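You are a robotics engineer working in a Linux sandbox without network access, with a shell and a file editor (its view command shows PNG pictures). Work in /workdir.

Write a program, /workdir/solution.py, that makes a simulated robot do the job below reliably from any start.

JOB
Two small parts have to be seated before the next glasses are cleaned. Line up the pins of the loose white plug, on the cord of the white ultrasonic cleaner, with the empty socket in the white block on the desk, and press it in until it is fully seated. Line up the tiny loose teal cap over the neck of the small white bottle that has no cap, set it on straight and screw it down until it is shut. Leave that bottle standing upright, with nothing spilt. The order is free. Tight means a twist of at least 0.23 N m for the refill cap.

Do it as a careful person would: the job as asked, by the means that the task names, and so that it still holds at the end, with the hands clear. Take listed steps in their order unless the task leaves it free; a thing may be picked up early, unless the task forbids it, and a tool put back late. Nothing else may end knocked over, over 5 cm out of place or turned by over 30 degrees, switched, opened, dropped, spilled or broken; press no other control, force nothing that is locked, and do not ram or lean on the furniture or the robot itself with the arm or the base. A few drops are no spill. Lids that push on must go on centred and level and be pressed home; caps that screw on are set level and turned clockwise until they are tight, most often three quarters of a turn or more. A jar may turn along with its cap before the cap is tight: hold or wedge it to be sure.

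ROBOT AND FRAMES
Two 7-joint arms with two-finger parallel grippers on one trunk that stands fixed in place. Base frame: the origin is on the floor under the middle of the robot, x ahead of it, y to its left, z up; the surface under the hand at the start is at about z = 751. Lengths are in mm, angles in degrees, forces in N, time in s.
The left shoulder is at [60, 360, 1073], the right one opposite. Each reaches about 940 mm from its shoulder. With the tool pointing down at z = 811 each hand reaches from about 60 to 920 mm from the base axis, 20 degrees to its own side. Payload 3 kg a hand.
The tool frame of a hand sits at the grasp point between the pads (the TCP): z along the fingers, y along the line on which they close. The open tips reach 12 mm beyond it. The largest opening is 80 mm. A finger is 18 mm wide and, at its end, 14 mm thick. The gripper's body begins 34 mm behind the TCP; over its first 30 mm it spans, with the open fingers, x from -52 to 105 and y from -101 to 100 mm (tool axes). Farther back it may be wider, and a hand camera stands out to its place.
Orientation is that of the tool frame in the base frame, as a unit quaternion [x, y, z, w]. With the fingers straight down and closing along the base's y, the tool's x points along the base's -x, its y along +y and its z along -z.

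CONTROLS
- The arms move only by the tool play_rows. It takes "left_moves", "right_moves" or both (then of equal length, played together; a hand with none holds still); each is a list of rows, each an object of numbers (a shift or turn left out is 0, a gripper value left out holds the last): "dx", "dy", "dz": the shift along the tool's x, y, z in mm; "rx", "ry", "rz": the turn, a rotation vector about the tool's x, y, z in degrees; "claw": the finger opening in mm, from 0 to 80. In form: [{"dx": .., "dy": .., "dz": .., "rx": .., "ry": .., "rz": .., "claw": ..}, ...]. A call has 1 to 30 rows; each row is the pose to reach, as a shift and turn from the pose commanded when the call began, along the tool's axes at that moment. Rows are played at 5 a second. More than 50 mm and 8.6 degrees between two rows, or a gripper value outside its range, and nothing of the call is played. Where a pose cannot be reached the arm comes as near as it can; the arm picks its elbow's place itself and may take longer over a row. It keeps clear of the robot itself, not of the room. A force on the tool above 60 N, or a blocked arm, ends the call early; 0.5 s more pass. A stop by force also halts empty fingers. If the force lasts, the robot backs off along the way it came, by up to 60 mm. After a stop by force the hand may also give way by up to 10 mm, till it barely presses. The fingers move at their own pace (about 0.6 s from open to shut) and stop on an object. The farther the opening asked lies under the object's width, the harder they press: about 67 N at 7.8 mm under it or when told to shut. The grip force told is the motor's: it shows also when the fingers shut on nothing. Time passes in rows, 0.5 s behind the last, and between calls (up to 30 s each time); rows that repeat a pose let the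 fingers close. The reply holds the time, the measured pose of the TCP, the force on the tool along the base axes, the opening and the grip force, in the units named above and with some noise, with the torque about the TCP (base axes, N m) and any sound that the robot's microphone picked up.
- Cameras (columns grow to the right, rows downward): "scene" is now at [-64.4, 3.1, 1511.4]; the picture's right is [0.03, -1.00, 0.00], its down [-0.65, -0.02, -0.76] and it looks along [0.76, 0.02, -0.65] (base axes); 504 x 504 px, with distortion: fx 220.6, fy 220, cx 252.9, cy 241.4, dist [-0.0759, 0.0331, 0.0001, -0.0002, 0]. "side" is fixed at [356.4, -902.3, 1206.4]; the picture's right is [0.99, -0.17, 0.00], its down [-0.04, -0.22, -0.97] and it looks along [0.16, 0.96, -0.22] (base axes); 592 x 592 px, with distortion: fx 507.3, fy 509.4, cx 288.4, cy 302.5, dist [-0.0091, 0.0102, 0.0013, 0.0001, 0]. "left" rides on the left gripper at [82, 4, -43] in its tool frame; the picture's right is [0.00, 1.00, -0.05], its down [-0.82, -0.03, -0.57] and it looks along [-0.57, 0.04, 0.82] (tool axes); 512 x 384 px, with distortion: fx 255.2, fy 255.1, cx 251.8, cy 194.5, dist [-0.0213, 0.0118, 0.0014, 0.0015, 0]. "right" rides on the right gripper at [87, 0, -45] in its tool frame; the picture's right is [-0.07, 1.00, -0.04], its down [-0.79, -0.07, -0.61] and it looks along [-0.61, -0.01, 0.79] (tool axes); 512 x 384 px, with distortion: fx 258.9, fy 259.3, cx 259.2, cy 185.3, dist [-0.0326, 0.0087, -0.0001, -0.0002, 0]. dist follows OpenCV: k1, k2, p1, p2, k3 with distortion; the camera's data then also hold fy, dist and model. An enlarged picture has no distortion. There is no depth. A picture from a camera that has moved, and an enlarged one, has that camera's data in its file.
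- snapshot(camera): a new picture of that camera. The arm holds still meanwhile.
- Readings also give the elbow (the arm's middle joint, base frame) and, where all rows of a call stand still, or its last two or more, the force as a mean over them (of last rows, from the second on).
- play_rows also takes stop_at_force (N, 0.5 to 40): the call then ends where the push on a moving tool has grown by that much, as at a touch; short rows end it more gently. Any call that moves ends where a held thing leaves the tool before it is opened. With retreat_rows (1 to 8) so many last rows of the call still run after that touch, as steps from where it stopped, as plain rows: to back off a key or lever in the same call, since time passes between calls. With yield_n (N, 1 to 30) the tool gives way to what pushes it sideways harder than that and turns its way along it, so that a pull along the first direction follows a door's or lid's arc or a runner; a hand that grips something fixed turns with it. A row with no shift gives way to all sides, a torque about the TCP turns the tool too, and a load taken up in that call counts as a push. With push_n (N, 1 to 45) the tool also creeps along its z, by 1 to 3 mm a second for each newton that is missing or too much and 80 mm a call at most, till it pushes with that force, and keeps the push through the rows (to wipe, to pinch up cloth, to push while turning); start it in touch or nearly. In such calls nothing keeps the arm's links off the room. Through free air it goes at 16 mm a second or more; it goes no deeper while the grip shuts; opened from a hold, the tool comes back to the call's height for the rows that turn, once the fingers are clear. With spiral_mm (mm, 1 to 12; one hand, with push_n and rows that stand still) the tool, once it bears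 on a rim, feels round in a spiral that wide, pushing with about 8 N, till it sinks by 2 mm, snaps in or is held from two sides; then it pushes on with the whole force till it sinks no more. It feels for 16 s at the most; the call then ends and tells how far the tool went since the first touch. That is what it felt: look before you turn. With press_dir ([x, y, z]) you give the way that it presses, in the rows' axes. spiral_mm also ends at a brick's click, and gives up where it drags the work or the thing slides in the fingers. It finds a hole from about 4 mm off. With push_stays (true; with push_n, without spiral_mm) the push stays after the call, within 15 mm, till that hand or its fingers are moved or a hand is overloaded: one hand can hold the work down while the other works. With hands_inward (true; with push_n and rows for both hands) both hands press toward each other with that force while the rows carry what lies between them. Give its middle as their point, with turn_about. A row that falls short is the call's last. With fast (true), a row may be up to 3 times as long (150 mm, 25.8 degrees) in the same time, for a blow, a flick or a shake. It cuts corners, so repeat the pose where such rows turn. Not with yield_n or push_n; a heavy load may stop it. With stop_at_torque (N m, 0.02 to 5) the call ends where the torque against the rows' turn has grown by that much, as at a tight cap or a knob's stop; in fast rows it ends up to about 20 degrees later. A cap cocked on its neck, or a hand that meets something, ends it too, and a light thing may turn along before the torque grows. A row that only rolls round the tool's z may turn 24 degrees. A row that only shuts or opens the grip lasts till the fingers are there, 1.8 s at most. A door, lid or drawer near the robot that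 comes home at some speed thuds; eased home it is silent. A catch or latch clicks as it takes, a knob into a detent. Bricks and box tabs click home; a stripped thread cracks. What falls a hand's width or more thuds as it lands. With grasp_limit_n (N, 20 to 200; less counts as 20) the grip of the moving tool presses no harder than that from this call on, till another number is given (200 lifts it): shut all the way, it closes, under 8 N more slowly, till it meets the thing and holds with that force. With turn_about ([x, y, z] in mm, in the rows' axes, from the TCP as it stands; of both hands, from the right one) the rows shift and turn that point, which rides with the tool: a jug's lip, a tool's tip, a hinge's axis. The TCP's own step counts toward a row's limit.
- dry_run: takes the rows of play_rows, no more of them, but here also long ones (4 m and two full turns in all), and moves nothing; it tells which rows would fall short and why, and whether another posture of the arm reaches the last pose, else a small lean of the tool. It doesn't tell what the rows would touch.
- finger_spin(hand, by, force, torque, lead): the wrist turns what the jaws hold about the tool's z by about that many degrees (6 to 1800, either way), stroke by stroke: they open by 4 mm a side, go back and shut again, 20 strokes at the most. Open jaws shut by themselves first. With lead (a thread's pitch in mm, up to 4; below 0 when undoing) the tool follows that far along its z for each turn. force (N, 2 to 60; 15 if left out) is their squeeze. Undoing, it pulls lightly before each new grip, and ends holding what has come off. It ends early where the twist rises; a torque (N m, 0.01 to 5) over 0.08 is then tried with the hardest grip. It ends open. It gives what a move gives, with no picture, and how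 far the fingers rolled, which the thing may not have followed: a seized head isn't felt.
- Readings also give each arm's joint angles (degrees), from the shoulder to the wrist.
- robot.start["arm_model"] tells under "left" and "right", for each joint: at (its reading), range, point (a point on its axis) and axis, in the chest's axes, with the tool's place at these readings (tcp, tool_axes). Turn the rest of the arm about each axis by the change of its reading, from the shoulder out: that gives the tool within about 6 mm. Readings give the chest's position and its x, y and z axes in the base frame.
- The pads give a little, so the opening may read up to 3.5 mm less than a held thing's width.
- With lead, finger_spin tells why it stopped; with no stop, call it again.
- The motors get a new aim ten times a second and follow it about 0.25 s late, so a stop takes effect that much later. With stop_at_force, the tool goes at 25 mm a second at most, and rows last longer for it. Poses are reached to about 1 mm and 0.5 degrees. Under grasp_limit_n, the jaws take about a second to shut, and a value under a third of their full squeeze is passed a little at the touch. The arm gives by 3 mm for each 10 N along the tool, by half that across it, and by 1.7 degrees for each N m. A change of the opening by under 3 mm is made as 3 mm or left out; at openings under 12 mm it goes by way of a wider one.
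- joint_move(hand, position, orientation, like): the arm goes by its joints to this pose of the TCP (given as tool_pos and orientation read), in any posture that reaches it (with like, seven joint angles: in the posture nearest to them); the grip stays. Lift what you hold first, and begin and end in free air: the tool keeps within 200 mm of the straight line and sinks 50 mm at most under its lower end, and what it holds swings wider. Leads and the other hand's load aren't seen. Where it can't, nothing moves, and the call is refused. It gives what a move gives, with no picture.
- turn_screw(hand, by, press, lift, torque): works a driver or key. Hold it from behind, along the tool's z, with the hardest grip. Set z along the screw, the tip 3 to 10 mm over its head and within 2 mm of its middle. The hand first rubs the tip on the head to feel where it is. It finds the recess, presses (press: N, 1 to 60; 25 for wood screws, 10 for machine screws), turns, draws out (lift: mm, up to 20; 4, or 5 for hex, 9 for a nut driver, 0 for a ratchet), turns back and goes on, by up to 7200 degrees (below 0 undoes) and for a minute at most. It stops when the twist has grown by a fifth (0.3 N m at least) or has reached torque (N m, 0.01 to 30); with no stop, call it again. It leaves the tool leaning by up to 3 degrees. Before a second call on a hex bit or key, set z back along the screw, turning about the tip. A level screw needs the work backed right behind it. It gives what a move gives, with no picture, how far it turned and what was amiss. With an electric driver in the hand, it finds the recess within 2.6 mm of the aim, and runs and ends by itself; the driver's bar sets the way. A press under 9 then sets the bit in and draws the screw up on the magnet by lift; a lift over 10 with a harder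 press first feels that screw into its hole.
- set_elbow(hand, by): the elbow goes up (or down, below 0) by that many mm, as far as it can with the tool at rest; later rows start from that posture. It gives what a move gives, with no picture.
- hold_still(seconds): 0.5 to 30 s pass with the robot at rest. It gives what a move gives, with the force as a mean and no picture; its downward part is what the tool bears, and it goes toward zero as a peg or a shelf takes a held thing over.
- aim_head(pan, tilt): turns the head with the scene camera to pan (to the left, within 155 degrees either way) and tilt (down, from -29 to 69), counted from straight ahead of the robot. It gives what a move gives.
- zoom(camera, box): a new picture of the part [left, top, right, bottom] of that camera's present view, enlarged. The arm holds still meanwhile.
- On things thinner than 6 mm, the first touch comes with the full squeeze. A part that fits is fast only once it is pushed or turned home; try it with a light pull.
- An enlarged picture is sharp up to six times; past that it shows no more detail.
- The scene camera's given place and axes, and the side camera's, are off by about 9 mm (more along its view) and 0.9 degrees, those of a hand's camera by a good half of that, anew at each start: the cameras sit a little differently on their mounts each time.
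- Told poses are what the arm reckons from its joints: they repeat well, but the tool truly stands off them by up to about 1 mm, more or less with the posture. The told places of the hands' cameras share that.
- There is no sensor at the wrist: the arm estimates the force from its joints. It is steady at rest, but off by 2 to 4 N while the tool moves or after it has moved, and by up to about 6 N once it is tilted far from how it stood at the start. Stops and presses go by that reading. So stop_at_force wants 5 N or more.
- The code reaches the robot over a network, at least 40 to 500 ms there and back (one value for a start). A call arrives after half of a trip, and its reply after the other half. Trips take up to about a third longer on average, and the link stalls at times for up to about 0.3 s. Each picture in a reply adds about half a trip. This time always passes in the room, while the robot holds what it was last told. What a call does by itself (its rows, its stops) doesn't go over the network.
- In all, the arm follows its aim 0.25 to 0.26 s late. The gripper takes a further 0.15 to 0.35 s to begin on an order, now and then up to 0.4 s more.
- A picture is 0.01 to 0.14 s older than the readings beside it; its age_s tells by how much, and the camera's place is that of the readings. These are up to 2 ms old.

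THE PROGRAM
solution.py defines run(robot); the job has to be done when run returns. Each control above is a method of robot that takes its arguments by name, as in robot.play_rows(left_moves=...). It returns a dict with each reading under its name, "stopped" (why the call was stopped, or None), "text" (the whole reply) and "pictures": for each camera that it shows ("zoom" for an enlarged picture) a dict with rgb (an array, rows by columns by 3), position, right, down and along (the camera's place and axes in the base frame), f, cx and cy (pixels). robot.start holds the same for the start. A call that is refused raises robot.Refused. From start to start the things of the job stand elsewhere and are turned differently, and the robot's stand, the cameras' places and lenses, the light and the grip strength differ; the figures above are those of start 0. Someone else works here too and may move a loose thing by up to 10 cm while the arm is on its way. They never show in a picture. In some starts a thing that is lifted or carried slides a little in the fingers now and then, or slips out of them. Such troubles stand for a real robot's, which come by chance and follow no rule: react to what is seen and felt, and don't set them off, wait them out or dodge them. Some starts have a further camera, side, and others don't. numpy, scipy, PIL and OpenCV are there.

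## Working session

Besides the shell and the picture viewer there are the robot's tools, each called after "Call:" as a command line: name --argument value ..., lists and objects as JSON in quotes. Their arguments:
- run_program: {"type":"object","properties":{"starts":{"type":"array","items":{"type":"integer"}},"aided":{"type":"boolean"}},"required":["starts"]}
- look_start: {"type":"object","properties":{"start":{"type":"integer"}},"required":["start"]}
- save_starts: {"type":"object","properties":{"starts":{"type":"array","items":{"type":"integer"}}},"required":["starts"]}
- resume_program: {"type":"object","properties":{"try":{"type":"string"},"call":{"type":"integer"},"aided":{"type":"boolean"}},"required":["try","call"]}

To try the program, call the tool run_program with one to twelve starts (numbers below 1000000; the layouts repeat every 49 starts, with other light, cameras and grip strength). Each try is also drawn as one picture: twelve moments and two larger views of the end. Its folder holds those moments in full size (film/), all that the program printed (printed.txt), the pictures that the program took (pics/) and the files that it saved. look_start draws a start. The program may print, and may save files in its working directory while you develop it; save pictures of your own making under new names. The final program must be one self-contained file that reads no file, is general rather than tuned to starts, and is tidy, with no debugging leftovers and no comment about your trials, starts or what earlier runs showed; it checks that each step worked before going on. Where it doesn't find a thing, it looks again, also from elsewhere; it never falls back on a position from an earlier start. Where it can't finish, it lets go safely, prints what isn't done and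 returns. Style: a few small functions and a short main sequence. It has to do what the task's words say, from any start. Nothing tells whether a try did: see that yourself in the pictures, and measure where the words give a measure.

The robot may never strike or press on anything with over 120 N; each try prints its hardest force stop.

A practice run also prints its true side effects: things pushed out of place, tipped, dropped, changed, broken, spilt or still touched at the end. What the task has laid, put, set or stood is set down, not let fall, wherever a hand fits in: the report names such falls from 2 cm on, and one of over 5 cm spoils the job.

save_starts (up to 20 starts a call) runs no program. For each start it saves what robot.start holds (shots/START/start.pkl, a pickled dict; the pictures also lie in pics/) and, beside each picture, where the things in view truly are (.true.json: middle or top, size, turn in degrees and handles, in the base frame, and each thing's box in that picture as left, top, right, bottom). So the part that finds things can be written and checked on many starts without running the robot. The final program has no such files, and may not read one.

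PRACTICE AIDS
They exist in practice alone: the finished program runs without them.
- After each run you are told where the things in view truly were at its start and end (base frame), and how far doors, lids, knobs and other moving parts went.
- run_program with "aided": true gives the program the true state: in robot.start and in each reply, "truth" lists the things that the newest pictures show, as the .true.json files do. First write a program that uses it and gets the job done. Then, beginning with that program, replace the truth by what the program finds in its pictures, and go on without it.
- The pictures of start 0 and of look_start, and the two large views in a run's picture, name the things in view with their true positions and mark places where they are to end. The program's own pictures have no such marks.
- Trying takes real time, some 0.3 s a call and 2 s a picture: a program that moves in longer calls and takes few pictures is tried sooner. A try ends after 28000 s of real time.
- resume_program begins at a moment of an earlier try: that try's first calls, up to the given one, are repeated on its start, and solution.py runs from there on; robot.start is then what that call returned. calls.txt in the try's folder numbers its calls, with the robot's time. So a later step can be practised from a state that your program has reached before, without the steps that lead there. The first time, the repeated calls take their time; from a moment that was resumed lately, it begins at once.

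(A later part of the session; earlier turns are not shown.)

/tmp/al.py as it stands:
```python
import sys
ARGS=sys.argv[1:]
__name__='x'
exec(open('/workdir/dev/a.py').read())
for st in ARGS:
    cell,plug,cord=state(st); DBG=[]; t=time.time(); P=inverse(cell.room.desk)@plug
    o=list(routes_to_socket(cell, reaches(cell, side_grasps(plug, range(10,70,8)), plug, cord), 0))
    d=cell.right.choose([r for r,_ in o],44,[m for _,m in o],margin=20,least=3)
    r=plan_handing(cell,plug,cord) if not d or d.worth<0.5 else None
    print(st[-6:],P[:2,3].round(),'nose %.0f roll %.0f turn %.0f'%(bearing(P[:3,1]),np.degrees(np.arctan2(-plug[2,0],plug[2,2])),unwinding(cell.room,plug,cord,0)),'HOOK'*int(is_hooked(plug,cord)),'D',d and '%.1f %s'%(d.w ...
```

```bash
cd /workdir && cat src/i_plugging.py src/j_main.py
```

```text
def reach_for_plug(plan, plug):
    """Follow the plan as far as its grasp, looking at the plug twice on the way in case it has moved."""
    _, arm, route, _ = begin([plan])
    arm.grip(PLUG_CLAW)
    seen = plug
    for stops in ([route[1], route[2] @ pose(-32 * UP)], [route[2]]):
        share, seen = fit(PLUG, seen, [arm.view(seen[:3, 3], 55)], (3, 3, 1, 4, 4, 4), (10, 7, 5, 4, 3, 2, 1.5, 1.5))
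        moved = (seen @ inverse(plug) @ route[2] - route[2])[:3, 3] * (1, 1, 0)
        log('  confirm plug', round(share,2), (seen - plug)[:3, 3], turn_of(inverse(plug) @ seen))  # DEBUG
        if share < 0.55 or length(moved) > 15:
            arm.move(route[0], 15)
            raise Failed("the plug is no longer where it was seen")
        for stop in stops:
            arm.approach(shifted(stop, moved))


def take_plug(arm, plug):
    """Close the fingers on the plug. Where they jam askew on its corners, turn them a little nearer to square."""
    arm.grip(0)
    if arm.read("finger_gap") > PLUG_WIDTH + 4:
        skew = (bearing(plug[:3, 1]) - heading_of(arm.tool) + 45) % 90 - 45
        arm.grip(PLUG_CLAW)
        arm.approach(about(arm.tool[:3, 3], 9 * np.sign(skew) * UP) @ arm.tool)
    arm.take(PLUG_WIDTH)


def shift_plug(plan, plug):
    """Lay the plug elsewhere, and let it go little by little so that its cord does not fling it."""
    _, arm, route, _ = plan
    reach_for_plug(plan, plug)
    try:
        take_plug(arm, plug)
        arm.put_down(route[3:-1])
        for claw in np.arange(arm.read("finger_gap"), PLUG_CLAW, 3.5)[1:]:
            arm.grip(claw)
    finally:
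        arm.withdraw(PLUG_CLAW + 6, 75)


def drag_plug(plan):
    _, arm, route, _ = begin([plan])
    arm.grip(CORD_CLAW)
    arm.approach(route[1])
    try:
        arm.take(CORD_WIDTH, 30)
        arm.carry(route[2:-1])
    finally:
        arm.withdraw(CORD_CLAW, 75)


def plug_in_hand(arm, held):
    """The plug's pose in the hand, by a look whether it has tipped or slid. A roll shows only by the pins."""
    view, pins = arm.view((arm.tool @ held)[:3, 3], 42), shows_pins(arm, held)
    guesses = [shifted(arm.tool, -slide * UP) @ pose(turn=(0, tip, 0)) @ held @ pose(turn=(0, roll, 0))
               for slide, tip, roll in itertools.product((0, 10, 20), (0, 15, -15), {0, 14 * pins, -14 * pins})]
    share, seen = best_fit(fit(PLUG, guess, [view], (0.5, 3, 3, 5, 4 * pins, 1), (6, 5, 4, 3, 2, 1.5, 1.2, 1))
                           for guess in guesses)
    plug = arm.tool @ held; d = inverse(plug) @ seen; log('  in hand', round(share,2), d[:3, 3], turn_of(d)); store('hand', view=pack(view), plug=plug, seen=seen, truth=tr().get(PN[0]), gap=arm.read('finger_gap'), tool=arm.tool)  # DEBUG
    if share < 0.62:
        raise Failed("the plug has slid in the fingers")
    return inverse(arm.tool) @ seen if share > 0.78 else held


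def enter_socket(arm, held, seat):
    """Bring the pins of the held plug into the holes, far enough for it to stay there.

    A spiral search ends at full depth, so it is only used where the forearm has room for that.
    """
    outs = np.array([4, 8, 11, 14])

    def gap():
        return (inverse(seat) @ arm.tool @ held)[2, 3]

    for _ in range(3):
        held = plug_in_hand(arm, held)
        routes = [seat @ pose(np.outer((50, 27, out), UP)) @ inverse(held) for out in outs]
        plan = arm.choose(routes, 44, -outs / 2, least=4, floor=-6, seeds=())
        if not plan:
            raise Failed("the plug has turned in the fingers")
        ready, near, home = plan.route
        deepest, _ = arm.kin.solve(plan.postures[-1:], routes[0][-1])
        log('  enter', (inverse(seat) @ home @ held)[2, 3].round(), deepest.round(), arm.clearance(deepest, 44, ["block"]))  # DEBUG
        arm.settle(near)
        show(arm, '  near', PN + ['socket'])  # DEBUG
        arm.move(home, 2, stop_at_force=8)
        show(arm, '  touch %.1f' % gap(), PN)  # DEBUG
        if gap() > 13.5 and arm.clearance(deepest, 44, skip=["block"])[0] > 4:
            arm.press(-seat[:3, 2], 15, spiral_mm=5)
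            show(arm, '  spiral %.1f' % gap(), PN)  # DEBUG
        else:
            arm.move(home, 2, stop_at_force=15)
        show(arm, '  in %.1f' % gap(), PN)  # DEBUG
        if gap() < 15 and arm.holds():
            return
        arm.carry([ready])
    raise Failed("the pins did not find the holes")


def let_go(arm):
    """Take the hand away from the plug. If it alone holds the plug, it first sets that down on the open desk."""
    if arm.holds() and not arm.other.holds():
        routes = [[arm.tool, *(tool_pose(arm.cell.room.at(x, y, z), heading_of(arm.tool), lean) for z in (110, 15))]
                  for x, y, _ in SWING_SPOTS for lean in (0, 30, -30)]
        if plan := arm.choose(routes, PLUG_CLAW, seeds=()):
            with contextlib.suppress(Failed):
                arm.put_down(plan.route[1:])
    arm.withdraw(PLUG_CLAW + 4, 100)


def insert_plug(plan, plug):
    """Carry the plug to the socket and leave it sticking there."""
    _, arm, route, _ = plan
    seat = seat_of(arm.cell.room)
    reach_for_plug(plan, plug)
    try:
        take_plug(arm, plug)
        if arm.other.holds():
            let_go(arm.other)
            arm.other.park()
        arm.carry(route[3:-1])
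        enter_socket(arm, inverse(route[-2]) @ seat @ pose(50 * UP), seat)
    except Failed:
        let_go(arm)
        raise
    arm.withdraw(PLUG_CLAW, 70)


def plug_aloft(holder, plug):
    """The true pose of the plug that is held up between the hands, by a look from each."""
    views = [arm.view(plug[:3, 3], 55) for arm in holder.cell.arms]
    guesses = [shifted(about(holder.tool[:3, 3], tip * holder.tool[:3, 1]) @ plug, -slide * UP)
               for slide, tip in itertools.product((0, 12), (0, 20, -20))]
    share, seen = best_fit(fit(PLUG, guess, views, (3, 3, 3, 5, 5, 5), (10, 7, 5, 4, 3, 2, 1.5, 1.5)) for guess in guesses)
    d = inverse(plug) @ seen; T = tr().get(PN[0]); log('  aloft', round(share, 2), d[:3, 3], turn_of(d), T and (T['centre'] - apply(seen, -9.5 * UP), T['tilt'], int(np.degrees(np.arccos(seen[2, 2]))))); store('aloft', views=[pack(v) for v in views], guesses=guesses, seen=seen, truth=T)  # DEBUG
    if share < 0.5:
        raise Failed("the plug has slid in the fingers")
    return seen


def hand_over(handing, plug):
    """Let the left hand hold the plug by its pins, for the right to take it as the socket needs it; and stick it in."""
    _, offer, turn, give, hold = handing
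    right, left = give.arm, hold.arm
    reach_for_plug(give, plug)
    try:
        take_plug(right, plug)
        right.carry(give.route[3:-1])
        left.grip(PINS_CLAW)
        left.travel(hold.postures[0])
        plug = offer
        for stop in hold.route[1:]:
            plug = plug_aloft(right, plug)
            left.approach(plug @ inverse(offer) @ stop)
        left.take(PINS_WIDTH)
    except Failed:
        let_go(left)
        raise
    finally:
        let_go(right)
    try:
        plug = plug_aloft(left, plug)
        insert_plug(sure(plan_retaking(left.cell, plug, turn)), plug)
    finally:
        if left.holds():
            let_go(left)


def bring_plug(cell):
    """Lay the plug where it can be taken to the socket, if need be, and stick it in. Each round settles for less."""
    for bar in (-1.5, -3, -4.5, -6):
        plug, cord = find_plug(cell)
        cell.right.park()
        direct = plan_plugging(cell, plug, cord)
        if direct and direct.worth > bar:
            return insert_plug(direct, plug)
        handing = plan_handing(cell, plug, cord)
        if handing and handing.worth > bar:
            return hand_over(handing, plug)
        shift = plan_shifting(cell, plug, cord)
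        if shift and shift.worth > 3 * bar:
            shift_plug(shift, plug)
        elif drag := plan_dragging(cell, cord):
            drag_plug(drag)
    raise Failed("the plug could not be laid within reach")


def press_plug(cell):
    """Press the plug home with the tips of the shut fingers, in small steps till it has snapped in."""
    room, routes, merits = cell.room, [], []
    inward = room.desk[:3, 0]
    for lean, heading, way_round in itertools.product((85, 75, 65), (0, 15, -15, 30), (1, -1)):
        tip = room.desk @ tool_pose((-23, 0, 80), heading + 90 - 90 * way_round, lean * way_round) @ pose(-12 * UP)
        routes.append([shifted(tip, ahead * inward) for ahead in (-60, 1)])
        merits.append(-((90 - lean) / 20) ** 2 - (heading / 20) ** 2 + way_round / 4)
    _, arm, route, _ = begin([arm.choose(routes, 0, merits, margin=20, least=3) for arm in cell.arms])
    log('  press with', arm.side, brief(route[0])); gap = lambda: (route[1] - arm.tool)[:3, 3] @ inward - 3  # DEBUG
    arm.grip(0, 20)
    try:
        arm.move(shifted(route[1], -16 * inward), 3, stop_at_force=6)
        show(arm, '  touch %.1f' % gap(), PN)  # DEBUG
        for _ in range(50):
            stopped = arm.play([pose(1.3 * inward @ arm.tool[:3, :3])])
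            show(arm, '  press %.1f' % gap(), PN)  # DEBUG
            if stopped or -arm.read("wrist_force") @ inward > (30 if "snap" in cell.sounds else 50):
                return
            if (arm.tool - route[1])[:3, 3] @ inward > 4:
                raise Failed("the plug is not in the socket")
    finally:
        arm.move(route[0], 10)
        show(arm, '  after', PN + ['socket'])  # DEBUG
        arm.grip(80)


def socket_is_empty(cell):
    cell.park()
    holes = cell.room.at(0, 0, 80)
    return find_holes(cell.view(holes, 70), holes[2]) is not None


def plug_in(cell):
    find_bottle(cell)
    if socket_is_empty(cell):
        cell.sounds = ""
        cell.room.boxes.pop("cord", None)
        bring_plug(cell)
    press_plug(cell)
    cell.room.boxes["cord"] = [(-165, 110, 0), (-60, 290, 90)]
    if "snap" not in cell.sounds or socket_is_empty(cell):
        raise Failed("the plug did not go home")


# ---------------------------------------------------------------- the job

def persist(step, cell, tries):
    """Try the step till it works; tells whether it did. A picture that makes no sense counts as a failed try."""
    for count in range(tries):
        cell.variety = min(0.15 * count, 0.6)
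        try:
            step(cell)
            return True
        except (Failed, ValueError, cv2.error) as trouble:
            print(f"{step.__name__}, try {count + 1}: {trouble}")
            log('TROUBLE', step.__name__, trouble, '' if isinstance(trouble, Failed) else traceback.format_exc()); dump()  # DEBUG
    return False


def run(robot):
    cell = Cell(robot)
    ready = persist(survey, cell, 3)
    if not (ready and persist(plug_in, cell, 12)):
        print("Not done: the plug is not seated in the socket.")
    if not (ready and persist(shut_bottle, cell, 10)):
        print("Not done: the cap is not screwed tight on the bottle.")
    persist(Cell.park, cell, 3)
```

```bash
cd /workdir && cat src/d_view.py src/e_fit.py src/f_find.py
```

```text
# ---------------------------------------------------------------- pictures

class View:
    """A picture with its camera."""

    def __init__(self, picture, correction=np.eye(4)):
        self.rgb = cv2.GaussianBlur(np.asarray(picture["rgb"], np.float32), (0, 0), 1)
        axes = np.array([picture[name] for name in ("right", "down", "along")]).T
        self.pose = pose(picture["position"], turn_of(axes)) @ correction
        self.focal, self.middle = picture["f"], np.array([picture["cx"], picture["cy"]])
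        self.size = np.array(self.rgb.shape[1::-1])
        self.tones = 3 * self.rgb - 2 * self.rgb.mean(2, keepdims=True)

    def project(self, points):
        local = apply(inverse(self.pose), points)
        return self.middle + self.scale(points)[..., None] * local[..., :2]

    def rays(self, pixels):
        return unit(np.insert(pixels - self.middle, 2, self.focal, -1)) @ self.pose[:3, :3].T

    def on_level(self, pixels, height):
        eye, rays = self.pose[:3, 3], self.rays(pixels)
        return eye + rays * (height - eye[2]) / rays[..., 2:]

    def scale(self, point):
        """Pixels to the mm at that point."""
        return self.focal / np.maximum(apply(inverse(self.pose), point)[..., 2], 20)

    def disc(self, height, width):
        """A filter kernel of that width in mm, for things at that height in the middle of the picture."""
        size = int(width * self.scale(self.on_level(self.size / 2, height))) | 1
        return cv2.getStructuringElement(cv2.MORPH_ELLIPSE, (size, size))


def circle(radius, height=0.0):
    angles = np.linspace(0, 2 * np.pi, 48, endpoint=False)
    return np.c_[radius * np.cos(angles), radius * np.sin(angles), np.full(48, height)]


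def sample(image, pixels):
    return cv2.remap(image, pixels.astype(np.float32), None, cv2.INTER_LINEAR, borderMode=cv2.BORDER_REPLICATE)


def find_holes(view, height):
    """Pixels of the socket's left and right hole: a pair of black dots on a wide, light ground."""
    grey = view.rgb.mean(2)
    ground = cv2.morphologyEx(grey, cv2.MORPH_CLOSE, view.disc(height, 10))
    dark = 0.65 - grey / (ground + 1)
    labels, count = ndimage.label(dark > 0)
    dots = np.reshape(ndimage.center_of_mass(dark, labels, range(1, count + 1)), (-1, 2))[:, ::-1]
    places = view.on_level(dots, height)
    best, found = 0.45, None
    for pair in np.argwhere(length(places[:, None] - places - (0, 19, 0)) < 6):
        around = places[pair].mean(0) + np.r_[circle(3), circle(19)][:, ::-1]
        light = sample(grey, view.project(around[None]))
        contrast = (light.min() - sample(grey, dots[None, pair]).max()) / (light.max() + 10)
        if contrast > best:
            best, found = contrast, dots[pair]
    return found


def calibrate(sights, desk):
    """From sights of the holes (camera, view, pixels): the desk frame and how each camera really sits."""
    spreads = {"scene": [5, 5, 11, 0.6, 0.6, 0.6], "left": [3, 3, 7, 0.3, 0.3, 0.3], "right": [3, 3, 7, 0.3, 0.3, 0.3]}

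    def unpack(x):
        errors = x[4:].reshape(3, 6) * list(spreads.values())
        return desk @ pose(x[:3], x[3] * UP), dict(zip(spreads, pose(errors[:, :3], errors[:, 3:])))

    def misses(x):
        frame, corrections = unpack(x)
        holes, found = apply(frame, [(0, 9.5, 80), (0, -9.5, 80)]), [x[4:]]
        for camera, view, pixels in sights:
            local = apply(inverse(view.pose @ corrections[camera]), holes)
            a, b = (pixels - view.middle) * local[:, 2:] / view.focal - local[:, :2]
            found += [(a + b) / 0.8, (a - b) * view.scale(holes[0]) / 0.15]
        return np.concatenate(found)

    calibrate.n = len(sights)  # DEBUG
    return unpack(least_squares(misses, np.zeros(22), loss="soft_l1", f_scale=2).x)


# ---------------------------------------------------------------- shapes and their outlines

def turned(*profile):
    """Points of a body of revolution, from pairs of radius and height."""
    return np.concatenate([circle(*ring) for ring in profile])


def rounded_box(size, radius):
    ball = unit(np.array(list(itertools.product((-1, -0.4, -0.01, 0.01, 0.4, 1), repeat=3))))
    return np.sign(ball) * (np.array(size) / 2 - radius) + radius * ball


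# A shape is a list of convex parts. The origin is under the cap and the bottle, and in the plug's middle.
CAP = [turned((12.2, 0), (12.2, 14), (11.4, 15.2))]
BOTTLE = [turned((19.5, 0), (22.1, 2.6), (22.1, 75.5), (19, 84.3), (9.7, 91)), turned((9.7, 90), (9.7, 104))]
PLUG = [rounded_box((35, 39, 23), 4), apply(pose(2 * UP, (90, 0, 0)), turned((5.2, 18.5), (5.2, 34))),
        *(turned((2.3, -11), (2.3, -29), (1.1, -31)) + (x, 0, 0) for x in (-9.5, 9.5))]


def outline(shape, place, view):
    """Points on the shape's silhouette, their pixels, and the outward directions there in the picture."""
    points, normals, hulls = [], [], []
    for part in shape:
        part = apply(place, part)
        ring = cv2.convexHull(view.project(part).astype(np.float32), returnPoints=False)[:, 0]
        corners = part[np.r_[ring, ring[0]]]
        pixels = view.project(corners)
        sides = np.diff(pixels, axis=0)
        outward = unit(sides[:, ::-1] * (1, -1))
        run = np.r_[0, length(sides).cumsum()]
        stops = np.arange(0, run[-1], view.scale(place[:3, 3]))
        points.append(np.array([np.interp(stops, run, values) for values in corners.T]).T)
        normals.append(outward[np.searchsorted(run, stops, "right") - 1])
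        hulls.append((outward, (outward * pixels[1:]).sum(1)))
    points, normals = np.concatenate(points), np.concatenate(normals)
    pixels = view.project(points)
    shown = ((pixels > 5) & (pixels < view.size - 5)).all(1)
    for outward, levels in hulls:
        shown &= (pixels @ outward.T - levels).max(1) > -0.1
    return points[shown], pixels[shown], normals[shown]


def edges(shape, place, view, reach):
    """For each outline point: how a change of pose moves it, the way to the nearby edge, its blur and its strength."""
    points, pixels, normals = outline(shape, place, view)
    if not len(points):
        return np.zeros((0, 9))
    ways, scale = np.linspace(-reach, reach, 31), view.scale(points)[:, None]
    line = pixels[:, None] + (ways * scale)[..., None] * normals[:, None]
    ahead, behind = (sample(view.tones, line + side * normals[:, None]) for side in (1.5, -1.5))
    change = length(ahead - behind) / (length(ahead + behind).mean(1, keepdims=True) + 100)
    odds = (change * np.exp(-(ways / reach) ** 2) + 1e-4) ** 4
    odds /= odds.sum(1, keepdims=True)
    way = odds @ ways
    rays = view.rays(pixels) @ view.pose[:3, :3]
    across = np.c_[normals, -(normals * rays[:, :2]).sum(1) / rays[:, 2]] @ view.pose[:3, :3].T @ place[:3, :3]
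    swing = np.radians(np.cross(apply(inverse(place), points), across))
    return np.c_[across, swing, way, odds @ ways ** 2 - way ** 2, np.tanh(change.max(1) / 0.04) ** 2]


def fit(shape, place, views, freedom, reaches=(8, 6, 4, 3, 2, 1.5, 1, 1, 0.7)):
    """Move the shape till its outline lies on edges. Gives the share of it that does, and the pose.

    freedom tells how far it may shift along and turn about each of its axes in one round.
    """
    for reach in reaches:
        found = np.concatenate([edges(shape, place, view, reach) for view in views])
        J, (way, blur, strength) = found[:, :6] * freedom, found[:, 6:].T
        weighted = J.T * strength / (blur + way ** 2 + (reach / 3) ** 2) / 5
        step = np.linalg.solve(weighted @ J + np.eye(6), weighted @ way) * freedom
        place = place @ pose(step[:3], step[3:])
    return Fit((strength * (abs(way) < reach / 2)).sum() / (len(way) + 1), place)


def best_fit(fits):
    return max(fits, key=lambda found: found.share)


def standouts(view, feet, colour, radius, height):
    """The three of these feet on which a cylinder of that size best stands out by its colour."""
    signal = np.log(view.rgb + 25) @ np.float32(colour)
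    away = unit((feet - view.pose[:3, 3]) * (1, 1, 0))[:, None]
    axis, across = feet[:, None] + np.outer(np.linspace(0, height, 8), UP), np.cross(away, UP)

    def contrast(points, outward):
        inside, outside = (sample(signal, view.project(points + r * outward)) for r in (radius - 5, radius + 5))
        return np.tanh((inside - outside) / 0.15)

    sides = np.minimum(contrast(axis, across), contrast(axis, -across))
    votes = np.c_[sides, contrast(axis[:, :1], -away), contrast(axis[:, -1:], away)].sum(1)
    for _ in range(3):
        best = feet[votes.argmax()]
        votes[length(feet - best) < 50] = -np.inf
        yield best


# ---------------------------------------------------------------- finding things

def survey(cell):
    """Find the socket, and with it the desk frame and the true seats of the cameras."""
    for arm in cell.arms:
        arm.move(arm.rest)
    height = 751 + 80
    for pan, y in ((0, -170), (-20, -400), (10, 100)):
        cell.turn_head(pan, 45)
        view = cell.view((870, y, height), 260)
        holes = find_holes(view, height)
        if holes is not None:
            break
    else:
        raise Failed("the socket was not found")
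    sights = [("scene", view, holes)]
    cell.room.desk = pose(view.on_level(holes, height).mean(0) - 80 * UP)
    cell.room.boxes["unknown"] = [(-620, -80, 0), (-220, 600, 110)]
    for arm in (cell.right, cell.left):
        for side, slope, distance, roll in ((180, 35, 400, 180), (180, 22, 250, 180), (205, 35, 260, 260),
                                            (155, 35, 260, 100), (180, 45, 230, 20)):
            target = cell.room.at(0, 0, 80)
            if arm.aim(target, side, slope, distance, (roll, roll - 30, roll + 30)):
                view = arm.view(target, 70)
                holes = find_holes(view, target[2])
                if holes is not None:
                    sights.append((arm.side, view, holes))
                    cell.room.desk, corrections = calibrate(sights, cell.room.desk)
        arm.park()
        if sum(sight[0] == arm.side for sight in sights) < 2:
            raise Failed("the socket could not be seen from near by")
    cell.corrections = corrections
    cell.turn_head(0, 45)


def spots(cell, low, high, *looks):
    """Where a thing may stand in a part of the desk, with the camera that shows it: the head's, then a hand's."""
    feet = apply(cell.room.desk, np.mgrid[low[0]:high[0]:4, low[1]:high[1]:4, :1].reshape(3, -1).T)
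    cell.park()
    for camera, side in ((cell, None), (cell.right, 250), (cell.right, 130)):
        if side is None or camera.aim(feet.mean(0), side, 60, 480):
            for foot in standouts(camera.view(feet.mean(0), (high[1] - low[1]) / 2), feet, *looks):
                yield camera, foot


def measure(camera, shape, foot, rise=4):
    """The fit of an upright thing that stands near that point; rise is how far its height may be off."""
    height = shape[-1][:, 2].max()
    view = camera.view(foot + height / 2 * UP, 35 + height / 2.5)
    place = fit(shape, pose(foot), [view], (8, 8, 0, 0, 0, 0), (18, 14, 10, 7, 5)).place
    return fit(shape, place, [view], (4, 4, rise, 0, 0, 0), (4, 3, 2, 1.5, 1.5, 1.2, 1.2, 1.2))


def find_bottle(cell):
    """The foot of the bottle that stands in front of the cleaner, and whether the cap is on it."""
    for name in ("unknown", "bottle"):
        cell.room.boxes.pop(name, None)
    for camera, foot in spots(cell, (-630, -100), (-210, 610), WHITE, 22, 76):
        share, place = measure(camera, BOTTLE, foot, rise=0)
        if share > 0.65:
            foot = place[:3, 3]
            cell.room.note_bottle(foot)
            view = camera.view(foot + 90 * UP, 60)
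            top, body = np.log(sample(view.rgb, view.project(foot + np.outer((104, 50), UP))[None])[0] + 25) @ TEAL
            return foot, top - body > 0.15
    raise Failed("no standing bottle was found")


def fit_cap(views, middle):
    """The pose of the loose cap, whichever way up it lies. Its open end shows a rim around a hollow."""
    guesses = [pose(middle, spin * UP) @ pose(turn=(tip, 0, 0)) for spin, tip in ((0, 0), (0, 90), (60, 90), (120, 90))]
    share, cap = best_fit(fit(CAP, guess @ pose(-7.6 * UP), views, (5, 5, 5, 10, 10, 0), (14, 10, 7, 5, 4, 3, 2, 1.5, 1.5, 1.5))
                          for guess in guesses)
    ends = (cap, cap @ pose(15.2 * UP, (180, 0, 0)))
    view, k = min(itertools.product(views, (0, 1)), key=lambda pair: unit(pair[0].pose[:3, 3] - middle) @ ends[pair[1]][:3, 2])
    rings = sample(view.rgb[..., 1], view.project(apply(ends[k], [circle(radius) for radius in (7, 9.5, 10.5, 11.5)])))
    fit_cap.hollow = np.median(rings[0] / rings.max(0))  # DEBUG
    return Fit(share, ends[k] if np.median(rings[0] / rings.max(0)) < 0.87 else ends[1 - k])


def find_cap(cell):
    arm = cell.right
    for _, foot in spots(cell, (-630, -200), (-100, 610), TEAL, 12, 15):
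        place = foot + 9 * UP
        views = [arm.view(place, 40) for side in (235, 180, 125) if arm.aim(place, side, 45, 260)]
        if len(views) > 1:
            share, cap = fit_cap(views, place)
            if share > 0.7:
                return cap
    raise Failed("the cap was not found")


def confirm(arm, shape, foot, slack):
    """The exact foot of a thing, by a look from the hand just before it is touched."""
    share, place = measure(arm, shape, foot)
    if share < 0.6 or length(place[:3, 3] - foot) > slack:
        raise Failed("a thing is no longer where it was seen")
    return place[:3, 3]


def whiteness(view):
    """A picture in which the plug and its cord stand out from the mat, its print and the desk."""
    return np.log(view.rgb + 0.4 * view.rgb.mean()) @ np.float32((0.55, 1, -0.55))


def cord_votes(view, height, hidden):
    """For each pixel, from -1 to 1, how much it looks like a part of the cord or may hide one."""
    vote = np.tanh(cv2.morphologyEx(whiteness(view), cv2.MORPH_TOPHAT, view.disc(height, 16)) / 0.12 - 0.8)
    for part in hidden:
        cv2.fillConvexPoly(vote, cv2.convexHull(np.int32(view.project(part))), 0.5)
    vote[[0, -1]] = vote[:, [0, -1]] = 0
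    return vote


def trace_cord(room, views, plug=None):
    """The cord's course from the plug, or else from the cleaner, by a beam search in steps of 10 mm."""
    outlet = room.at(*CORD_OUTLET)
    if plug is None:
        cords, hidden = RNG.normal(outlet, (10, 10, 2), (800, 1, 3)) + [(-3, 9, 0), (0, 0, 0)], []
    else:
        cords, hidden = apply(plug, [[(0, -24, 2), (0, -34, 2)]]), [apply(plug, PLUG[0] * 1.1)]
    votes, scores = [cord_votes(view, room.desk[2, 3] + 50, hidden) for view in views], np.zeros(len(cords))
    for rest in range(CORD_LENGTH, 0, -10):
        parents = RNG.integers(len(cords), size=30000)
        last = unit(cords[parents, -1] - cords[parents, -2])
        ahead = unit(RNG.normal(last, 0.35))
        points = cords[parents, -1:] + ahead[:, None] * [[3.3], [6.7], [10]]
        tips, height = points[:, -1], points[:, -1, 2] - room.desk[2, 3]
        scores = scores[parents] - 3 * length(ahead - last) ** 2 - 7 * length(ahead - last) ** 6
        scores -= np.maximum(-height, height / 300) + 4 * room.at_block(tips)
        if hidden:
            scores -= np.maximum(0, length(tips - outlet) - rest - 50) + np.maximum(0, 19 - length(tips - plug[:3, 3]))
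        for vote, view in zip(votes, views):
            pixels = view.project(cords)
            fresh = (length(pixels[:, :-3] - pixels[:, -1:]) > 7 * view.scale(cords[:, -1:])).all(1)
            scores += np.minimum(sample(vote, view.project(points)).min(1), fresh[parents]) * 4 / len(views)
        order = np.argsort(-scores)
        keep = order[np.sort(np.unique(tips[order] // 4 @ (1, 1e3, 1e6), return_index=True)[1])[:800]]
        cords, scores = np.concatenate([cords[parents[keep]], tips[keep, None]], 1), scores[keep]
    trace_cord.score = scores[0]  # DEBUG
    return ndimage.gaussian_filter1d(ndimage.zoom(cords[0], (3, 1), order=1), 2, axis=0, mode="nearest")


def spot_plug(room, views):
    """About where the plug is: the white lump to which the cord leads from the cleaner."""
    end = trace_cord(room, views)[-4]
    places = RNG.normal((*end[:2], room.desk[2, 3] + 25), (40, 40, 5), (9000, 3))
    votes = -(length(places - end) / 130) ** 2 - room.at_block(places)
    for view in views:
        rings = (view.project(places[:, None] + circle(radius) @ view.pose[:3, :3].T) for radius in (9, 36))
        inside, around = (np.sort(sample(whiteness(view), ring)) for ring in rings)
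        votes += np.tanh((inside[:, 16] - around[:, 32]) / 0.2) / len(views)
    return places[votes.argmax()]


def fit_plug(room, views, middle):
    """The pose of the plug that lies near that point, whichever way round."""
    def rated(guess):
        share, place = fit(PLUG, guess, views, (5, 5, 5, 10, 10, 10), (6, 5, 4, 3, 2, 1.5, 1.2))
        lowest = apply(place, np.concatenate(PLUG))[:, 2].min() - room.desk[2, 3] - 1
        return Fit(share + place[2, 2] / 50 - max(0, abs(lowest) - 4) / 60, place)

    if len(views) < 2:
        raise Failed("the plug could not be seen from two sides")
    guesses = pose(RNG.normal(middle, 4, (50, 3)), RNG.normal(0, 90, (50, 3)))
    best = best_fit(fit(PLUG[:1], guess, views, (5, 5, 5, 12, 12, 12), (16, 12, 10, 8, 6, 5, 4, 3, 3)) for guess in guesses)
    flips = pose(turn=Rotation.create_group("O").as_rotvec(degrees=True))
    for changes in (flips, pose(RNG.normal(0, 2, (16, 3)), RNG.normal(0, 12, (16, 3))), flips):
        best = best_fit(rated(guess) for guess in (best.place, *best.place @ changes))
    fit_plug.last = best  # DEBUG
    if best.share < 0.7:
        raise Failed("the plug was not found")
    return best.place


def find_plug(cell):
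    """The pose of the loose plug, and the course of its cord from there."""
    arm, room = cell.right, cell.room
    cell.park()
    middle, swing = room.at(-130, 150, 40), RNG.normal(0, 30 * cell.variety)
    near, wide = [], [cell.view(middle, 240)]
    wide += [arm.view(middle, 220) for side in (135, 240) if arm.aim(middle, side + swing, 40, 430)]
    place = spot_plug(room, wide)
    for side, slope in ((250, 45), (190, 75), (185, 40), (125, 50)):
        if arm.aim(place, side + swing, slope, 300):
            near.append(arm.view(place, 70))
            wide.append(arm.view((2 * place + room.at(*CORD_OUTLET)) / 3, 200))
    closer = spot_plug(room, wide)
    plug = fit_plug(room, near, closer if length(closer - place) < 70 else place)
    return plug, trace_cord(room, wide, plug)
```

```bash
cd /workdir && cat src/g_cap.py; cat dev/aid.py dev/t9.py dev/t3.py dev/mk.sh dev/tidy.sh dev/res.sh dev/ed.py dev/al.py; ls dev
```

```text
# ---------------------------------------------------------------- the cap

def hook(arm, held, mouth, heading, turn):
    """Catch the neck with one side of the cap's rim, level the cap and lower it; tells whether it sank on."""
    def at(out, depth, tilt):
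        rim = pose(mouth, heading * UP) @ pose((10.3 + out, 0, -depth), (0, tilt, 0))
        return rim @ pose((-10.3, 0, 0), (turn - heading) * UP) @ inverse(held)

    def sunk():
        return mouth[2] - (arm.tool @ held)[2, 3]

    arm.settle(at(2.8, -6, 18))
    path = ((2.8, -2, 18), (2.8, 2, 18), (2.8, 2, 18), (0, 2, 18), (-1.5, 2, 18), (-2.2, 2.3, 12), (-2.8, 2.6, 6),
            (-3.3, 3, 0), (-3.3, 3, 0))
    before = arm.read("wrist_force")[2]
    arm.play([inverse(arm.tool) @ at(*step) for step in path])
    if arm.read("wrist_force")[2] - before < 6:
        arm.move(at(-2, 13, 0), 2, stop_at_force=7)
    if 1.3 < sunk() < 6:
        arm.move(at(-2, 13, 0), 2, stop_at_force=10)
    return sunk() > 4


def seat_cap(arm, held, bottle, heading):
    """Set the held cap on the neck, each new try at a slightly different turn. A bottle that comes up with it is capped."""
    home = bottle
    arm.carry([tool_pose(bottle + 150 * UP, heading)])
    for turn in (0, 10, -10, 5, -5, 15, 2, 12, -8, 7, -3, -13):
        bottle = confirm(arm, BOTTLE, bottle, 25)
        cap = arm.tool @ held
        cap = fit(CAP, cap, [arm.view(cap[:3, 3], 30)], (0.1, 0.3, 3, 0, 0.5, 0), (6, 4, 3, 2, 1.5, 1)).place
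        held = inverse(arm.tool) @ cap
        towards_home = heading if (bottle - home) @ arm.tool[:3, 0] > -6 else heading + 180
        if hook(arm, held, bottle + 104 * UP, towards_home, turn):
            return
        arm.carry([tool_pose(bottle + 150 * UP, heading)])
        if measure(arm, BOTTLE, bottle + 34 * UP, rise=0.3).share > 0.7:
            return arm.put_down([tool_pose(bottle + 105 * UP, heading)])
    raise Failed("the cap did not go on the neck")


def set_cap(plan, cap, bottle):
    """Pick the upright cap up and set it on the bottle."""
    _, arm, route, _ = begin([plan])
    heading = heading_of(route[0])
    arm.grip(50)
    arm.approach(tool_pose(confirm(arm, CAP, cap, 25) + 60 * UP, heading))
    grasp = tool_pose(confirm(arm, CAP, cap, 25) + 16 * UP, heading)
    arm.approach(grasp)
    try:
        arm.take(24.4)
        arm.carry([shifted(grasp, 125 * UP)])
        seat_cap(arm, inverse(tool_pose(16 * UP, heading)), bottle, heading)
    except Failed:
        if arm.holds():
            arm.put_down([shifted(arm.tool, 25 * UP), shifted(grasp, 125 * UP), grasp])
        raise
    finally:
        arm.withdraw(50, 110)


def rearrange_cap(cell, cap, bottle):
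    """Move the cap to an open spot and, unless it is upright, tip it about a quarter turn towards that."""
    middle, axis = apply(cap, 7.6 * UP), cap[:3, 2]
    middle[2] = max(apply(cap, CAP[0])[:, 2].min(), cell.room.desk[2, 3]) + 17.5
    headings = range(0, 360, 20) if abs(axis[2]) > 0.7 else [bearing(axis)]
    moves = [(h + a, lean, lean) for h in headings for a in (0, 180) for lean in (0, 30, 45)]
    if axis[2] < 0.7:
        moves += [move for h in headings for low in (-28, -23, -18) for move in ((h, low, 48), (h + 180, 48, low))]
    places = [cell.room.at(-400, y, 17.5) for y in range(-80, 300, 40)]
    place = min((p for p in places if length(p - bottle) > 190), key=lambda p: length(p - middle))
    routes, merits = [], []
    for (heading, first, last), swing in itertools.product(moves, (0, 70, -70, 140, -140)):
        pick, put = tool_pose(middle, heading, first), tool_pose(place, heading + swing, last)
        routes.append([shifted(T, z * UP) for T, z in ((pick, 110), (pick, 0), (pick, 20), (put, 20), (put, 0))])
        merits.append(abs(last - first) / 10 - abs(swing) / 200)
    _, arm, route, _ = begin([arm.choose(routes, 50, merits, margin=12) for arm in cell.arms])
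    arm.grip(50)
    try:
        arm.approach(route[1])
        arm.take(24.4)
        arm.put_down(route[2:])
    finally:
        arm.grip(50)
        arm.move(shifted(arm.tool, 110 * UP), 20)


def put_cap_on(cell, bottle):
    """Bring the cap to where it can be taken from above, if need be, and set it on the bottle."""
    for _ in range(6):
        cap = find_cap(cell)
        cell.park()
        foot = cap[:3, 3]
        stops = ((foot, 130, 0), (foot, 16, 0), (foot, 130, 0), (bottle, 150, 0), (bottle, 122, 18), (bottle, 122, -18))
        routes = [[tool_pose(p + z * UP, heading, lean) for p, z, lean in stops] for heading in range(0, 360, 20)]
        plan = cap[2, 2] > 0.9 and best_plan(arm.choose(routes, 50, margin=20, least=6) for arm in cell.arms)
        if plan:
            return set_cap(plan, foot, bottle)
        rearrange_cap(cell, cap, bottle)
    raise Failed("the cap could not be turned upright")


def plan_screwing(cell, bottle):
    """Plans for one hand to hold the bottle from the side and the other to turn the cap from across it."""
    holds = []
    for arm, heading in itertools.product(cell.arms, range(0, 360, 15)):
        grips = [tool_pose(bottle + z * UP, heading, lean) @ pose((0, 0, -3)) for lean, z in ((84, 62), (78, 57), (70, 50))]
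        plan = arm.choose([[g @ pose((50, 0, -80)), g @ pose((10, 0, -55)), g] for g in grips], 70, margin=15, skip=["bottle"])
        holds += [plan] if plan else []
    options = list(itertools.product((50, 62), (245, 225, 205, 185, 165), (60, 30)))
    pairs = []
    for hold in sorted(holds, key=lambda plan: -plan.worth):
        routes = []
        for lean, across, stroke in options:
            turn = [tool_pose(bottle + 108 * UP, heading_of(hold.route[0]) + across - a, lean) for a in (0, stroke)]
            routes.append([turn[0] @ pose((0, 0, -60)), *turn])
        beside = hold.postures[-1:]
        turn = hold.arm.other.choose(routes, 40, [o[2] / 50 for o in options], 20, skip=["bottle"], beside=beside)
        pairs += [(hold, turn)] if turn else []
        if len(pairs) == 8:
            break
    if not pairs:
        raise Failed("there is no room for both hands at the bottle")
    return max(pairs, key=lambda pair: pair[0].worth + pair[1].worth)


def stroke(arm, turns, squeeze, enough):
    """Turn the cap by each of the turns till the twist is enough, and let go. Gives the twist that it bore."""
    def twist():
        return -arm.other.read("ft_torque")[2]

    arm.grip(0, squeeze)
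    down, start = -arm.tool[2, :3], twist()
    for turn in turns:
        steps = [pose(turn=down * a) for a in np.linspace(0, turn, int(turn / 7) + 2)[1:]]
        arm.play(steps, **(dict(push_n=6, press_dir=down.tolist()) if turn > 5 else {}))
        if twist() - start > enough:
            break
    loaded = twist()
    arm.grip(40)
    return min(loaded - start, loaded - twist())


def screw_cap(cell, seen):
    """Hold the bottle and turn the cap down till it has borne the twist twice."""
    hold, turn = plan_screwing(cell, seen)
    holder, arm = hold.arm, turn.arm
    sweep = length(turn_of(inverse(turn.route[1]) @ turn.route[2]))
    with contextlib.ExitStack() as afterwards:
        holder.grip(70)
        holder.travel(hold.postures[0])
        holder.move(shifted(hold.route[1], confirm(holder, BOTTLE, seen, 25) - seen), 15)
        afterwards.callback(holder.move, hold.route[0], 15)
        bottle = confirm(holder, BOTTLE, seen, 25)
        holder.approach(shifted(hold.route[2], bottle - seen))
        afterwards.callback(holder.withdraw, 70, 50)
        holder.take(43, 45)
        arm.grip(40)
        arm.travel(turn.postures[0])
        afterwards.callback(arm.park)
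        grasp = shifted(turn.route[1], confirm(arm, CAP, bottle + 96 * UP, 9) - seen - 95 * UP)
        arm.approach(grasp)
        afterwards.callback(arm.withdraw, 40, 60)
        for _ in range(int(900 / sweep)):
            if stroke(arm, [sweep], 22, 1) > 0.1:
                arm.settle(grasp)
                if all(stroke(arm, [1] * 10, 45, 0.4) > 0.3 for _ in range(2)):
                    return
            grasp = shifted(grasp, -sweep / 180 * UP)
            arm.settle(grasp)
    raise Failed("the cap did not become tight")


def shut_bottle(cell):
    bottle, capped = find_bottle(cell)
    if not capped:
        put_cap_on(cell, bottle)
        bottle, capped = find_bottle(cell)
    if not capped:
        raise Failed("the cap is not on the bottle")
    screw_cap(cell, bottle)
    if not find_bottle(cell)[1]:
        raise Failed("the cap came off again")


import pickle, time, traceback
np.set_printoptions(precision=2,suppress=True,linewidth=220)
LOG=open('log.txt','w'); CALLS=open('long.txt','w'); DATA={}; CELL=[]; DEPTH=[0]
def log(*a):
    print(*a,file=LOG,flush=True); print(*a,file=CALLS,flush=True)
def tr(cell=None): return {k:v[-1] for k,v in DATA.get('truth',{}).items()}
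def brief(x):
    if isinstance(x,Handing): return 'Plan(%.2f h) %s'%(x.worth,brief(x.offer))
    if isinstance(x,Fit): return 'Fit(%.2f %s)'%(x.share,brief(x.place))
    if isinstance(x,Plan): return 'Plan(%.2f %s %s %s)'%(x.worth,x.arm.side,x.postures[0].round(),brief(x.route[-1]))
    if isinstance(x,np.ndarray) and x.shape==(4,4): return '%s z%s h%.0f'%(x[:3,3].round(1),x[:3,2].round(2),heading_of(x))
    if isinstance(x,np.ndarray) and x.size>12: return 'arr%s'%(x.shape,)
    if isinstance(x,tuple): return ' | '.join(map(brief,x))
    if isinstance(x,float): return '%.2f'%x
    return str(x)
def show(arm,tag,names=()):
    o=arm.cell.state;T=tr();h=arm.side
    log(tag,o['time'],o[h+'_tool_pos'],'F',o[h+'_wrist_force'],'gap',o[h+'_finger_gap'],*[(T[n]['centre'],T[n]['yaw'],T[n]['tilt']) for n in names if n in T])
def pack(v): return dict(rgb=cv2.imencode('.png',v.raw)[1],position=v.pose[:3,3],right=v.pose[:3,0],down=v.pose[:3,1],along=v.pose[:3,2],f=v.focal,cx=v.middle[0],cy=v.middle[1])
def dump(): pickle.dump(DATA,open('data.pkl','wb'))
class Spy:
    def __init__(s,r): s.r=r; s.start=r.start; s.Refused=r.Refused; s.note(r.start); s.n=0
    def note(s,o):
        for t in o.get('truth',[]):
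            if t['name']=='refill cap' and t['centre'][1]>380 and t['centre'][2]>800: continue
            DATA.setdefault('truth',{}).setdefault(t['name'],[]).append(t)
        return o
    def __getattr__(s,n):
        def call(**k):
            s.n+=1
            try: o=s.note(getattr(s.r,n)(**k))
            except s.Refused as e:
                log('REFUSED',s.n,n,e,np.round(k.get('like',0)),np.round(k.get('position',0)),'from',CELL and 'hand' in k and CELL[0].state[k['hand']+'_joint angles']); raise
            h=k.get('hand') or ('left' if 'left_moves' in k else 'right' if 'right_moves' in k else None)
            if h:
                extra=[l[:200] for l in o['text'].split('\n') if not l.startswith(('left_','right_','chest','head','time','right joints','left joints','stops so far'))]
                line=('   #%d'%s.n,n[:5],h[0],o['time'],o[h+'_tool_pos'],'F',o[h+'_wrist_force'],'Tz',o['left_ft_torque'][2],o['right_ft_torque'][2],'gap',o[h+'_finger_gap'],o[h+'_grasp_force'],np.round(o[h+'_joint angles']),{a:b for a,b in k.items() if a in('push_n','stop_at_force','spiral_mm')} or '',extra or '')
                (log if (extra and n=='play_rows' and 'stop_at_force' not in k) or (o['stopped'] and n!='play_rows') else lambda *a:print(*a,file=CALLS,flush=True))(*line)
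            else: print('   #%d'%s.n,n,k.get('camera',''),file=CALLS)
            return o
        return call
_vi=View.__init__
def _v(s,p,*a): _vi(s,p,*a); s.raw=np.asarray(p['rgb'],np.uint8)
View.__init__=_v
_ci=Cell.__init__
def _c(s,r): _ci(s,Spy(r)); CELL[:]=[s]
Cell.__init__=_c
def trace(name,note=None,owner=None):
    f=getattr(owner,name) if owner else globals().get(name)
    if f is None: return
    def g(*a,**k):
        t=time.process_time()
        try: r=f(*a,**k)
        except Failed as e: log('#%d'%CELL[0].robot.n,name,'FAILED',e); raise
        log('#%d'%CELL[0].robot.n,name,brief(r) if r is not None else '',(note(r,*a,**k) or '') if note else '','(%.0fs)'%(time.process_time()-t) if time.process_time()-t>5 else ''); return r
    g.__name__=name
    setattr(owner,name,g) if owner else globals().__setitem__(name,g)
def store(tag,**k): DATA.setdefault(tag,[]).append(k)
def _sv(r,cell):
    DATA['desk']=cell.room.desk; DATA['corr']=cell.corrections
    return 'socket %s yaw %.1f '%(cell.room.at(11,0,80).round(1),turn_of(cell.room.desk)[2]-90)+' '.join(str(np.r_[c[:3,3],turn_of(c)].round(1)) for c in cell.corrections.values())+' n=%d'%calibrate.n
trace('survey',_sv)
trace('measure',lambda r,c,s,f,**k:('cap' if s is CAP else 'bottle')+' '+getattr(c,'side','scene'))
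trace('fit_plug',lambda r,room,v,c:store('fit_plug',views=[pack(x) for x in v],middle=c,r=tuple(fit_plug.last)) or 'share %.2f n%d sc %.0f'%(fit_plug.last.share,len(v),getattr(trace_cord,'score',0)))
trace('spot_plug',lambda r,room,v:store('cord' if len(v)>3 else 'cord0',views=[pack(x) for x in v],place=r,boxes=dict(room.boxes),score=trace_cord.score))
trace('find_plug',lambda r,cell:DATA['cord'][-1].update(plug=r[0],r=r[1]))
trace('hook',lambda r,arm,held,mouth,h,t:'held %s turn %d depth %.1f'%(brief(held),t,(arm.tool@held)[2,3]-mouth[2]))
trace('stroke',lambda r,arm,*a:'%s gap %s F %s'%(arm.tool[:3,3].round(1),a[1],arm.other.read('wrist_force')))
for n in ('set_cap','plan_screwing','screw_cap'): trace(n)
def attempt(f,*a):
    try: f(*a); return True
    except Failed as e: log('failed',e)
    except Exception: log(traceback.format_exc())
    finally: dump()
trace('fit_cap',lambda r,v,m:store('fit_cap',views=[pack(x) for x in v],middle=m,r=tuple(r),truth=tr().get('refill cap')) or 'hollow %.2f'%fit_cap.hollow)
def _pd(p,cell,plug,cord,*a):
    if not p: return 'NONE'
    G=p.route[2]; sw=np.diff(np.unwrap([heading_of(T) for T in p.route],period=360)).sum()
    w=38; PLAY=14; up=len(p.route)>8 and (p.route[-1]@inverse(G)@plug)[2,1]<0; g=inverse(plug)@G
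    return '{%s%s l%.0f r%.0f h%.1f a%.0f w%.0f}'%('SLV' if w<20 else 'side' if abs(G[:3,1]@plug[:3,0])>.7 else 'END','^'*int(up)+'H'*int(p.route[5][2,3]>950),np.degrees(np.arccos(-G[2,2])),np.degrees(np.arctan2(-g[0,2],-g[2,2])),hindrance(p.arm,G,cord,w+PLAY),(inverse(G)@p.route[1])[1,3],sw)
trace('plan_plugging',_pd); trace('plan_shifting',_pd); trace('plan_stretching',_pd)
for n in ('rearrange_cap','plan_dragging','shift_plug','drag_plug','insert_plug','press_plug','socket_is_empty','find_bottle'): trace(n)
PN=['ultrasonic cleaner plug']
def resumed(robot,desk,corr):
    class R:
        start=dict(robot.start); Refused=robot.Refused
        def __getattr__(s,n): return getattr(robot,n)
    R.start['pictures']={}
    for c in ('scene','left','right'):
        o=robot.snapshot(camera=c); p=dict(R.start['pictures'],**o['pictures']); R.start.update(o); R.start['pictures']=p
    cell=Cell(R()); DATA['desk']=cell.room.desk=np.array(desk); DATA['corr']={k:np.array(v) for k,v in corr.items()}; cell.corrections={k:np.array(v) for k,v in corr.items()}
    return cell
def finish(cell):
    if cell.room.desk is not None: cell.view(cell.room.at(-200,180,40),380)
    U=DATA.get('truth',{}).get('ultrasonic cleaner')
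    if U: log('CLEANER moved',np.subtract(U[-1]['centre'],U[0]['centre']))
    log('END',cell.state['time']); dump()
    cell.do('aim_head',pan=120,tilt=0)
@contextlib.contextmanager
def watch(cell,plan,side=112,slope=25):
    """debug: the left camera watches every move of the right arm"""
    L=cell.left; rest=L.rest; mv=Arm.move
    def m(s,*a,**k):
        r=mv(s,*a,**k)
        if s is cell.right and length((s.tool-DATA.get('wl',0))[:3,3])>21:
            DATA['wl']=s.tool
            v=L.view((s.tool[:3,3]*3+cell.room.at(*CORD_OUTLET))/4,150); store('watch',view=pack(v),n=cell.robot.n); U=DATA['truth']['ultrasonic cleaner']
            log('   watch',cell.robot.n,apply(inverse(cell.room.desk),s.tool[:3,3]).round(),np.subtract(U[-1]['centre'],U[0]['centre']))
        return r
    if plan.arm is cell.right and L.aim(cell.room.at(-130,100,60),side,slope,560): L.rest=L.tool; Arm.move=m
    try: yield
    finally: Arm.move=mv; L.rest=rest
trace('plan_handing',lambda h,cell,plug,cord:h and '%s hold %.1f'%(_pd(h.give,cell,plug,cord),h.hold.worth)); trace('hand_over')
DBG=[]
_run=run
def run(robot):
    attempt(_run,robot); cell=CELL[0]
    if cell.room.desk is not None: cell.view(cell.room.at(-400,200,40),380)
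    T=tr()
    if T: log('NOTE CAP',np.subtract(T['refill cap']['centre'],T['refill bottle']['centre']),'PLUG',np.subtract(T[PN[0]]['centre'],T['socket']['centre']))
    finish(cell)
def run(robot):
    cell=Cell(robot)
    attempt(lambda: persist(survey,cell,2) and persist(plug_in,cell,3))
    attempt(cell.park); finish(cell)
#!/bin/bash
# mk.sh test-file [src parts...]
cd /workdir; t=$1; cat src/[a-y]_*.py dev/aid.py $t > solution.py
#!/bin/bash
cd /workdir; cat src/[a-y]_*.py | grep -v '# DEBUG' > solution.py; python -m pyflakes solution.py 2>/dev/null; wc -l solution.py
#!/bin/bash
cd /workdir/runs; for d in $1*; do echo "== $d $(grep -c shift_plug $d/log.txt)sh $(grep -c drag_plug $d/log.txt)dr $(grep -c ' hook ' $d/log.txt)hk $(grep -E '^(NOTE|CLEANER|END)' $d/log.txt | tr -s ' ' | tr '\n' ' ') leant:$(grep -o 'leant on something, up to [0-9]*' $d/long.txt | awk '{print $NF}' | sort -n | tail -1) thud:$(grep -c thud $d/long.txt)"; grep -E "TROUBLE|Traceback|Error" $d/log.txt | cut -c1-150; done
import re
def sub(f,a,b):
    f='/workdir/src/'+f if '/' not in f else f
    s=open(f).read(); assert s.count(a)==1,(f,a,s.count(a)); open(f,'w').write(s.replace(a,b))
def func(f,name,new):
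    f='/workdir/src/'+f if '/' not in f else f
    s=open(f).read(); i=s.index('def %s('%name); m=re.compile(r'\n\n\n(?=\S)|\n*\Z').search(s,i); open(f,'w').write(s[:i]+new.strip('\n')+s[m.start():])

def drop(f,name):
    f='/workdir/src/'+f; s=open(f).read(); i=s.index('def %s('%name); m=re.compile(r'\n\n\n(?=\S)').search(s,i); open(f,'w').write(s[:i]+s[m.end():])
exec(open('/workdir/dev/ds.py').read())
ims=[]
for r in runs(*sys.argv[1:]):
    for i,e in enumerate(load(r).get('aloft',[])):
        for p in e['views']:
            v=unpack(p); ims.append(label(cv2.resize(draw(v,PLUG,e['seen']),(320,240)),r[9:]+':%d'%i))
sheet(ims,int(os.environ.get('C',4)))
a.py
aid.py
al.py
allc.py
base0.py
base1.py
cord0.pkl
cord1.pkl
cord13.pkl
cord17.pkl
cord18.pkl
cord20.pkl
cord22.pkl
cord23.pkl
cord28.pkl
cord3.pkl
cord32.pkl
cord33.pkl
cord34.pkl
cord35.pkl
cord36.pkl
cord37.pkl
cord38.pkl
cord39.pkl
cord4.pkl
cord40.pkl
cord42.pkl
cord43.pkl
cord44.pkl
cord45.pkl
cord46.pkl
cord48.pkl
cord8.pkl
cord9.pkl
cords.py
drift.py
ds.py
ed.py
hd.py
ih.py
kin0.py
last.py
layout.py
mk.sh
mkr.sh
mont.py
off.py
ov.py
pa.sh
par.sh
pic.py
pics.py
pinch.py
plot.py
res.sh
rod.py
rod2.py
rod3.py
rod4.py
rod5.py
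rod6.py
rod8.py
rod9.py
s2.sh
s3.py
s4.py
sp.py
sum.py
t1.py
t10.py
t11.py
t12.py
t13.py
t14.py
t15.py
t2.py
t3.py
t4.py
t5.py
t6.py
t7.py
t8.py
t9.py
t_cap.py
t_help.py
t_hook.py
t_plug.py
t_two.py
tc.py
tidy.sh
tops.py
truth.py
v.py
w.py
x_lib.py
```

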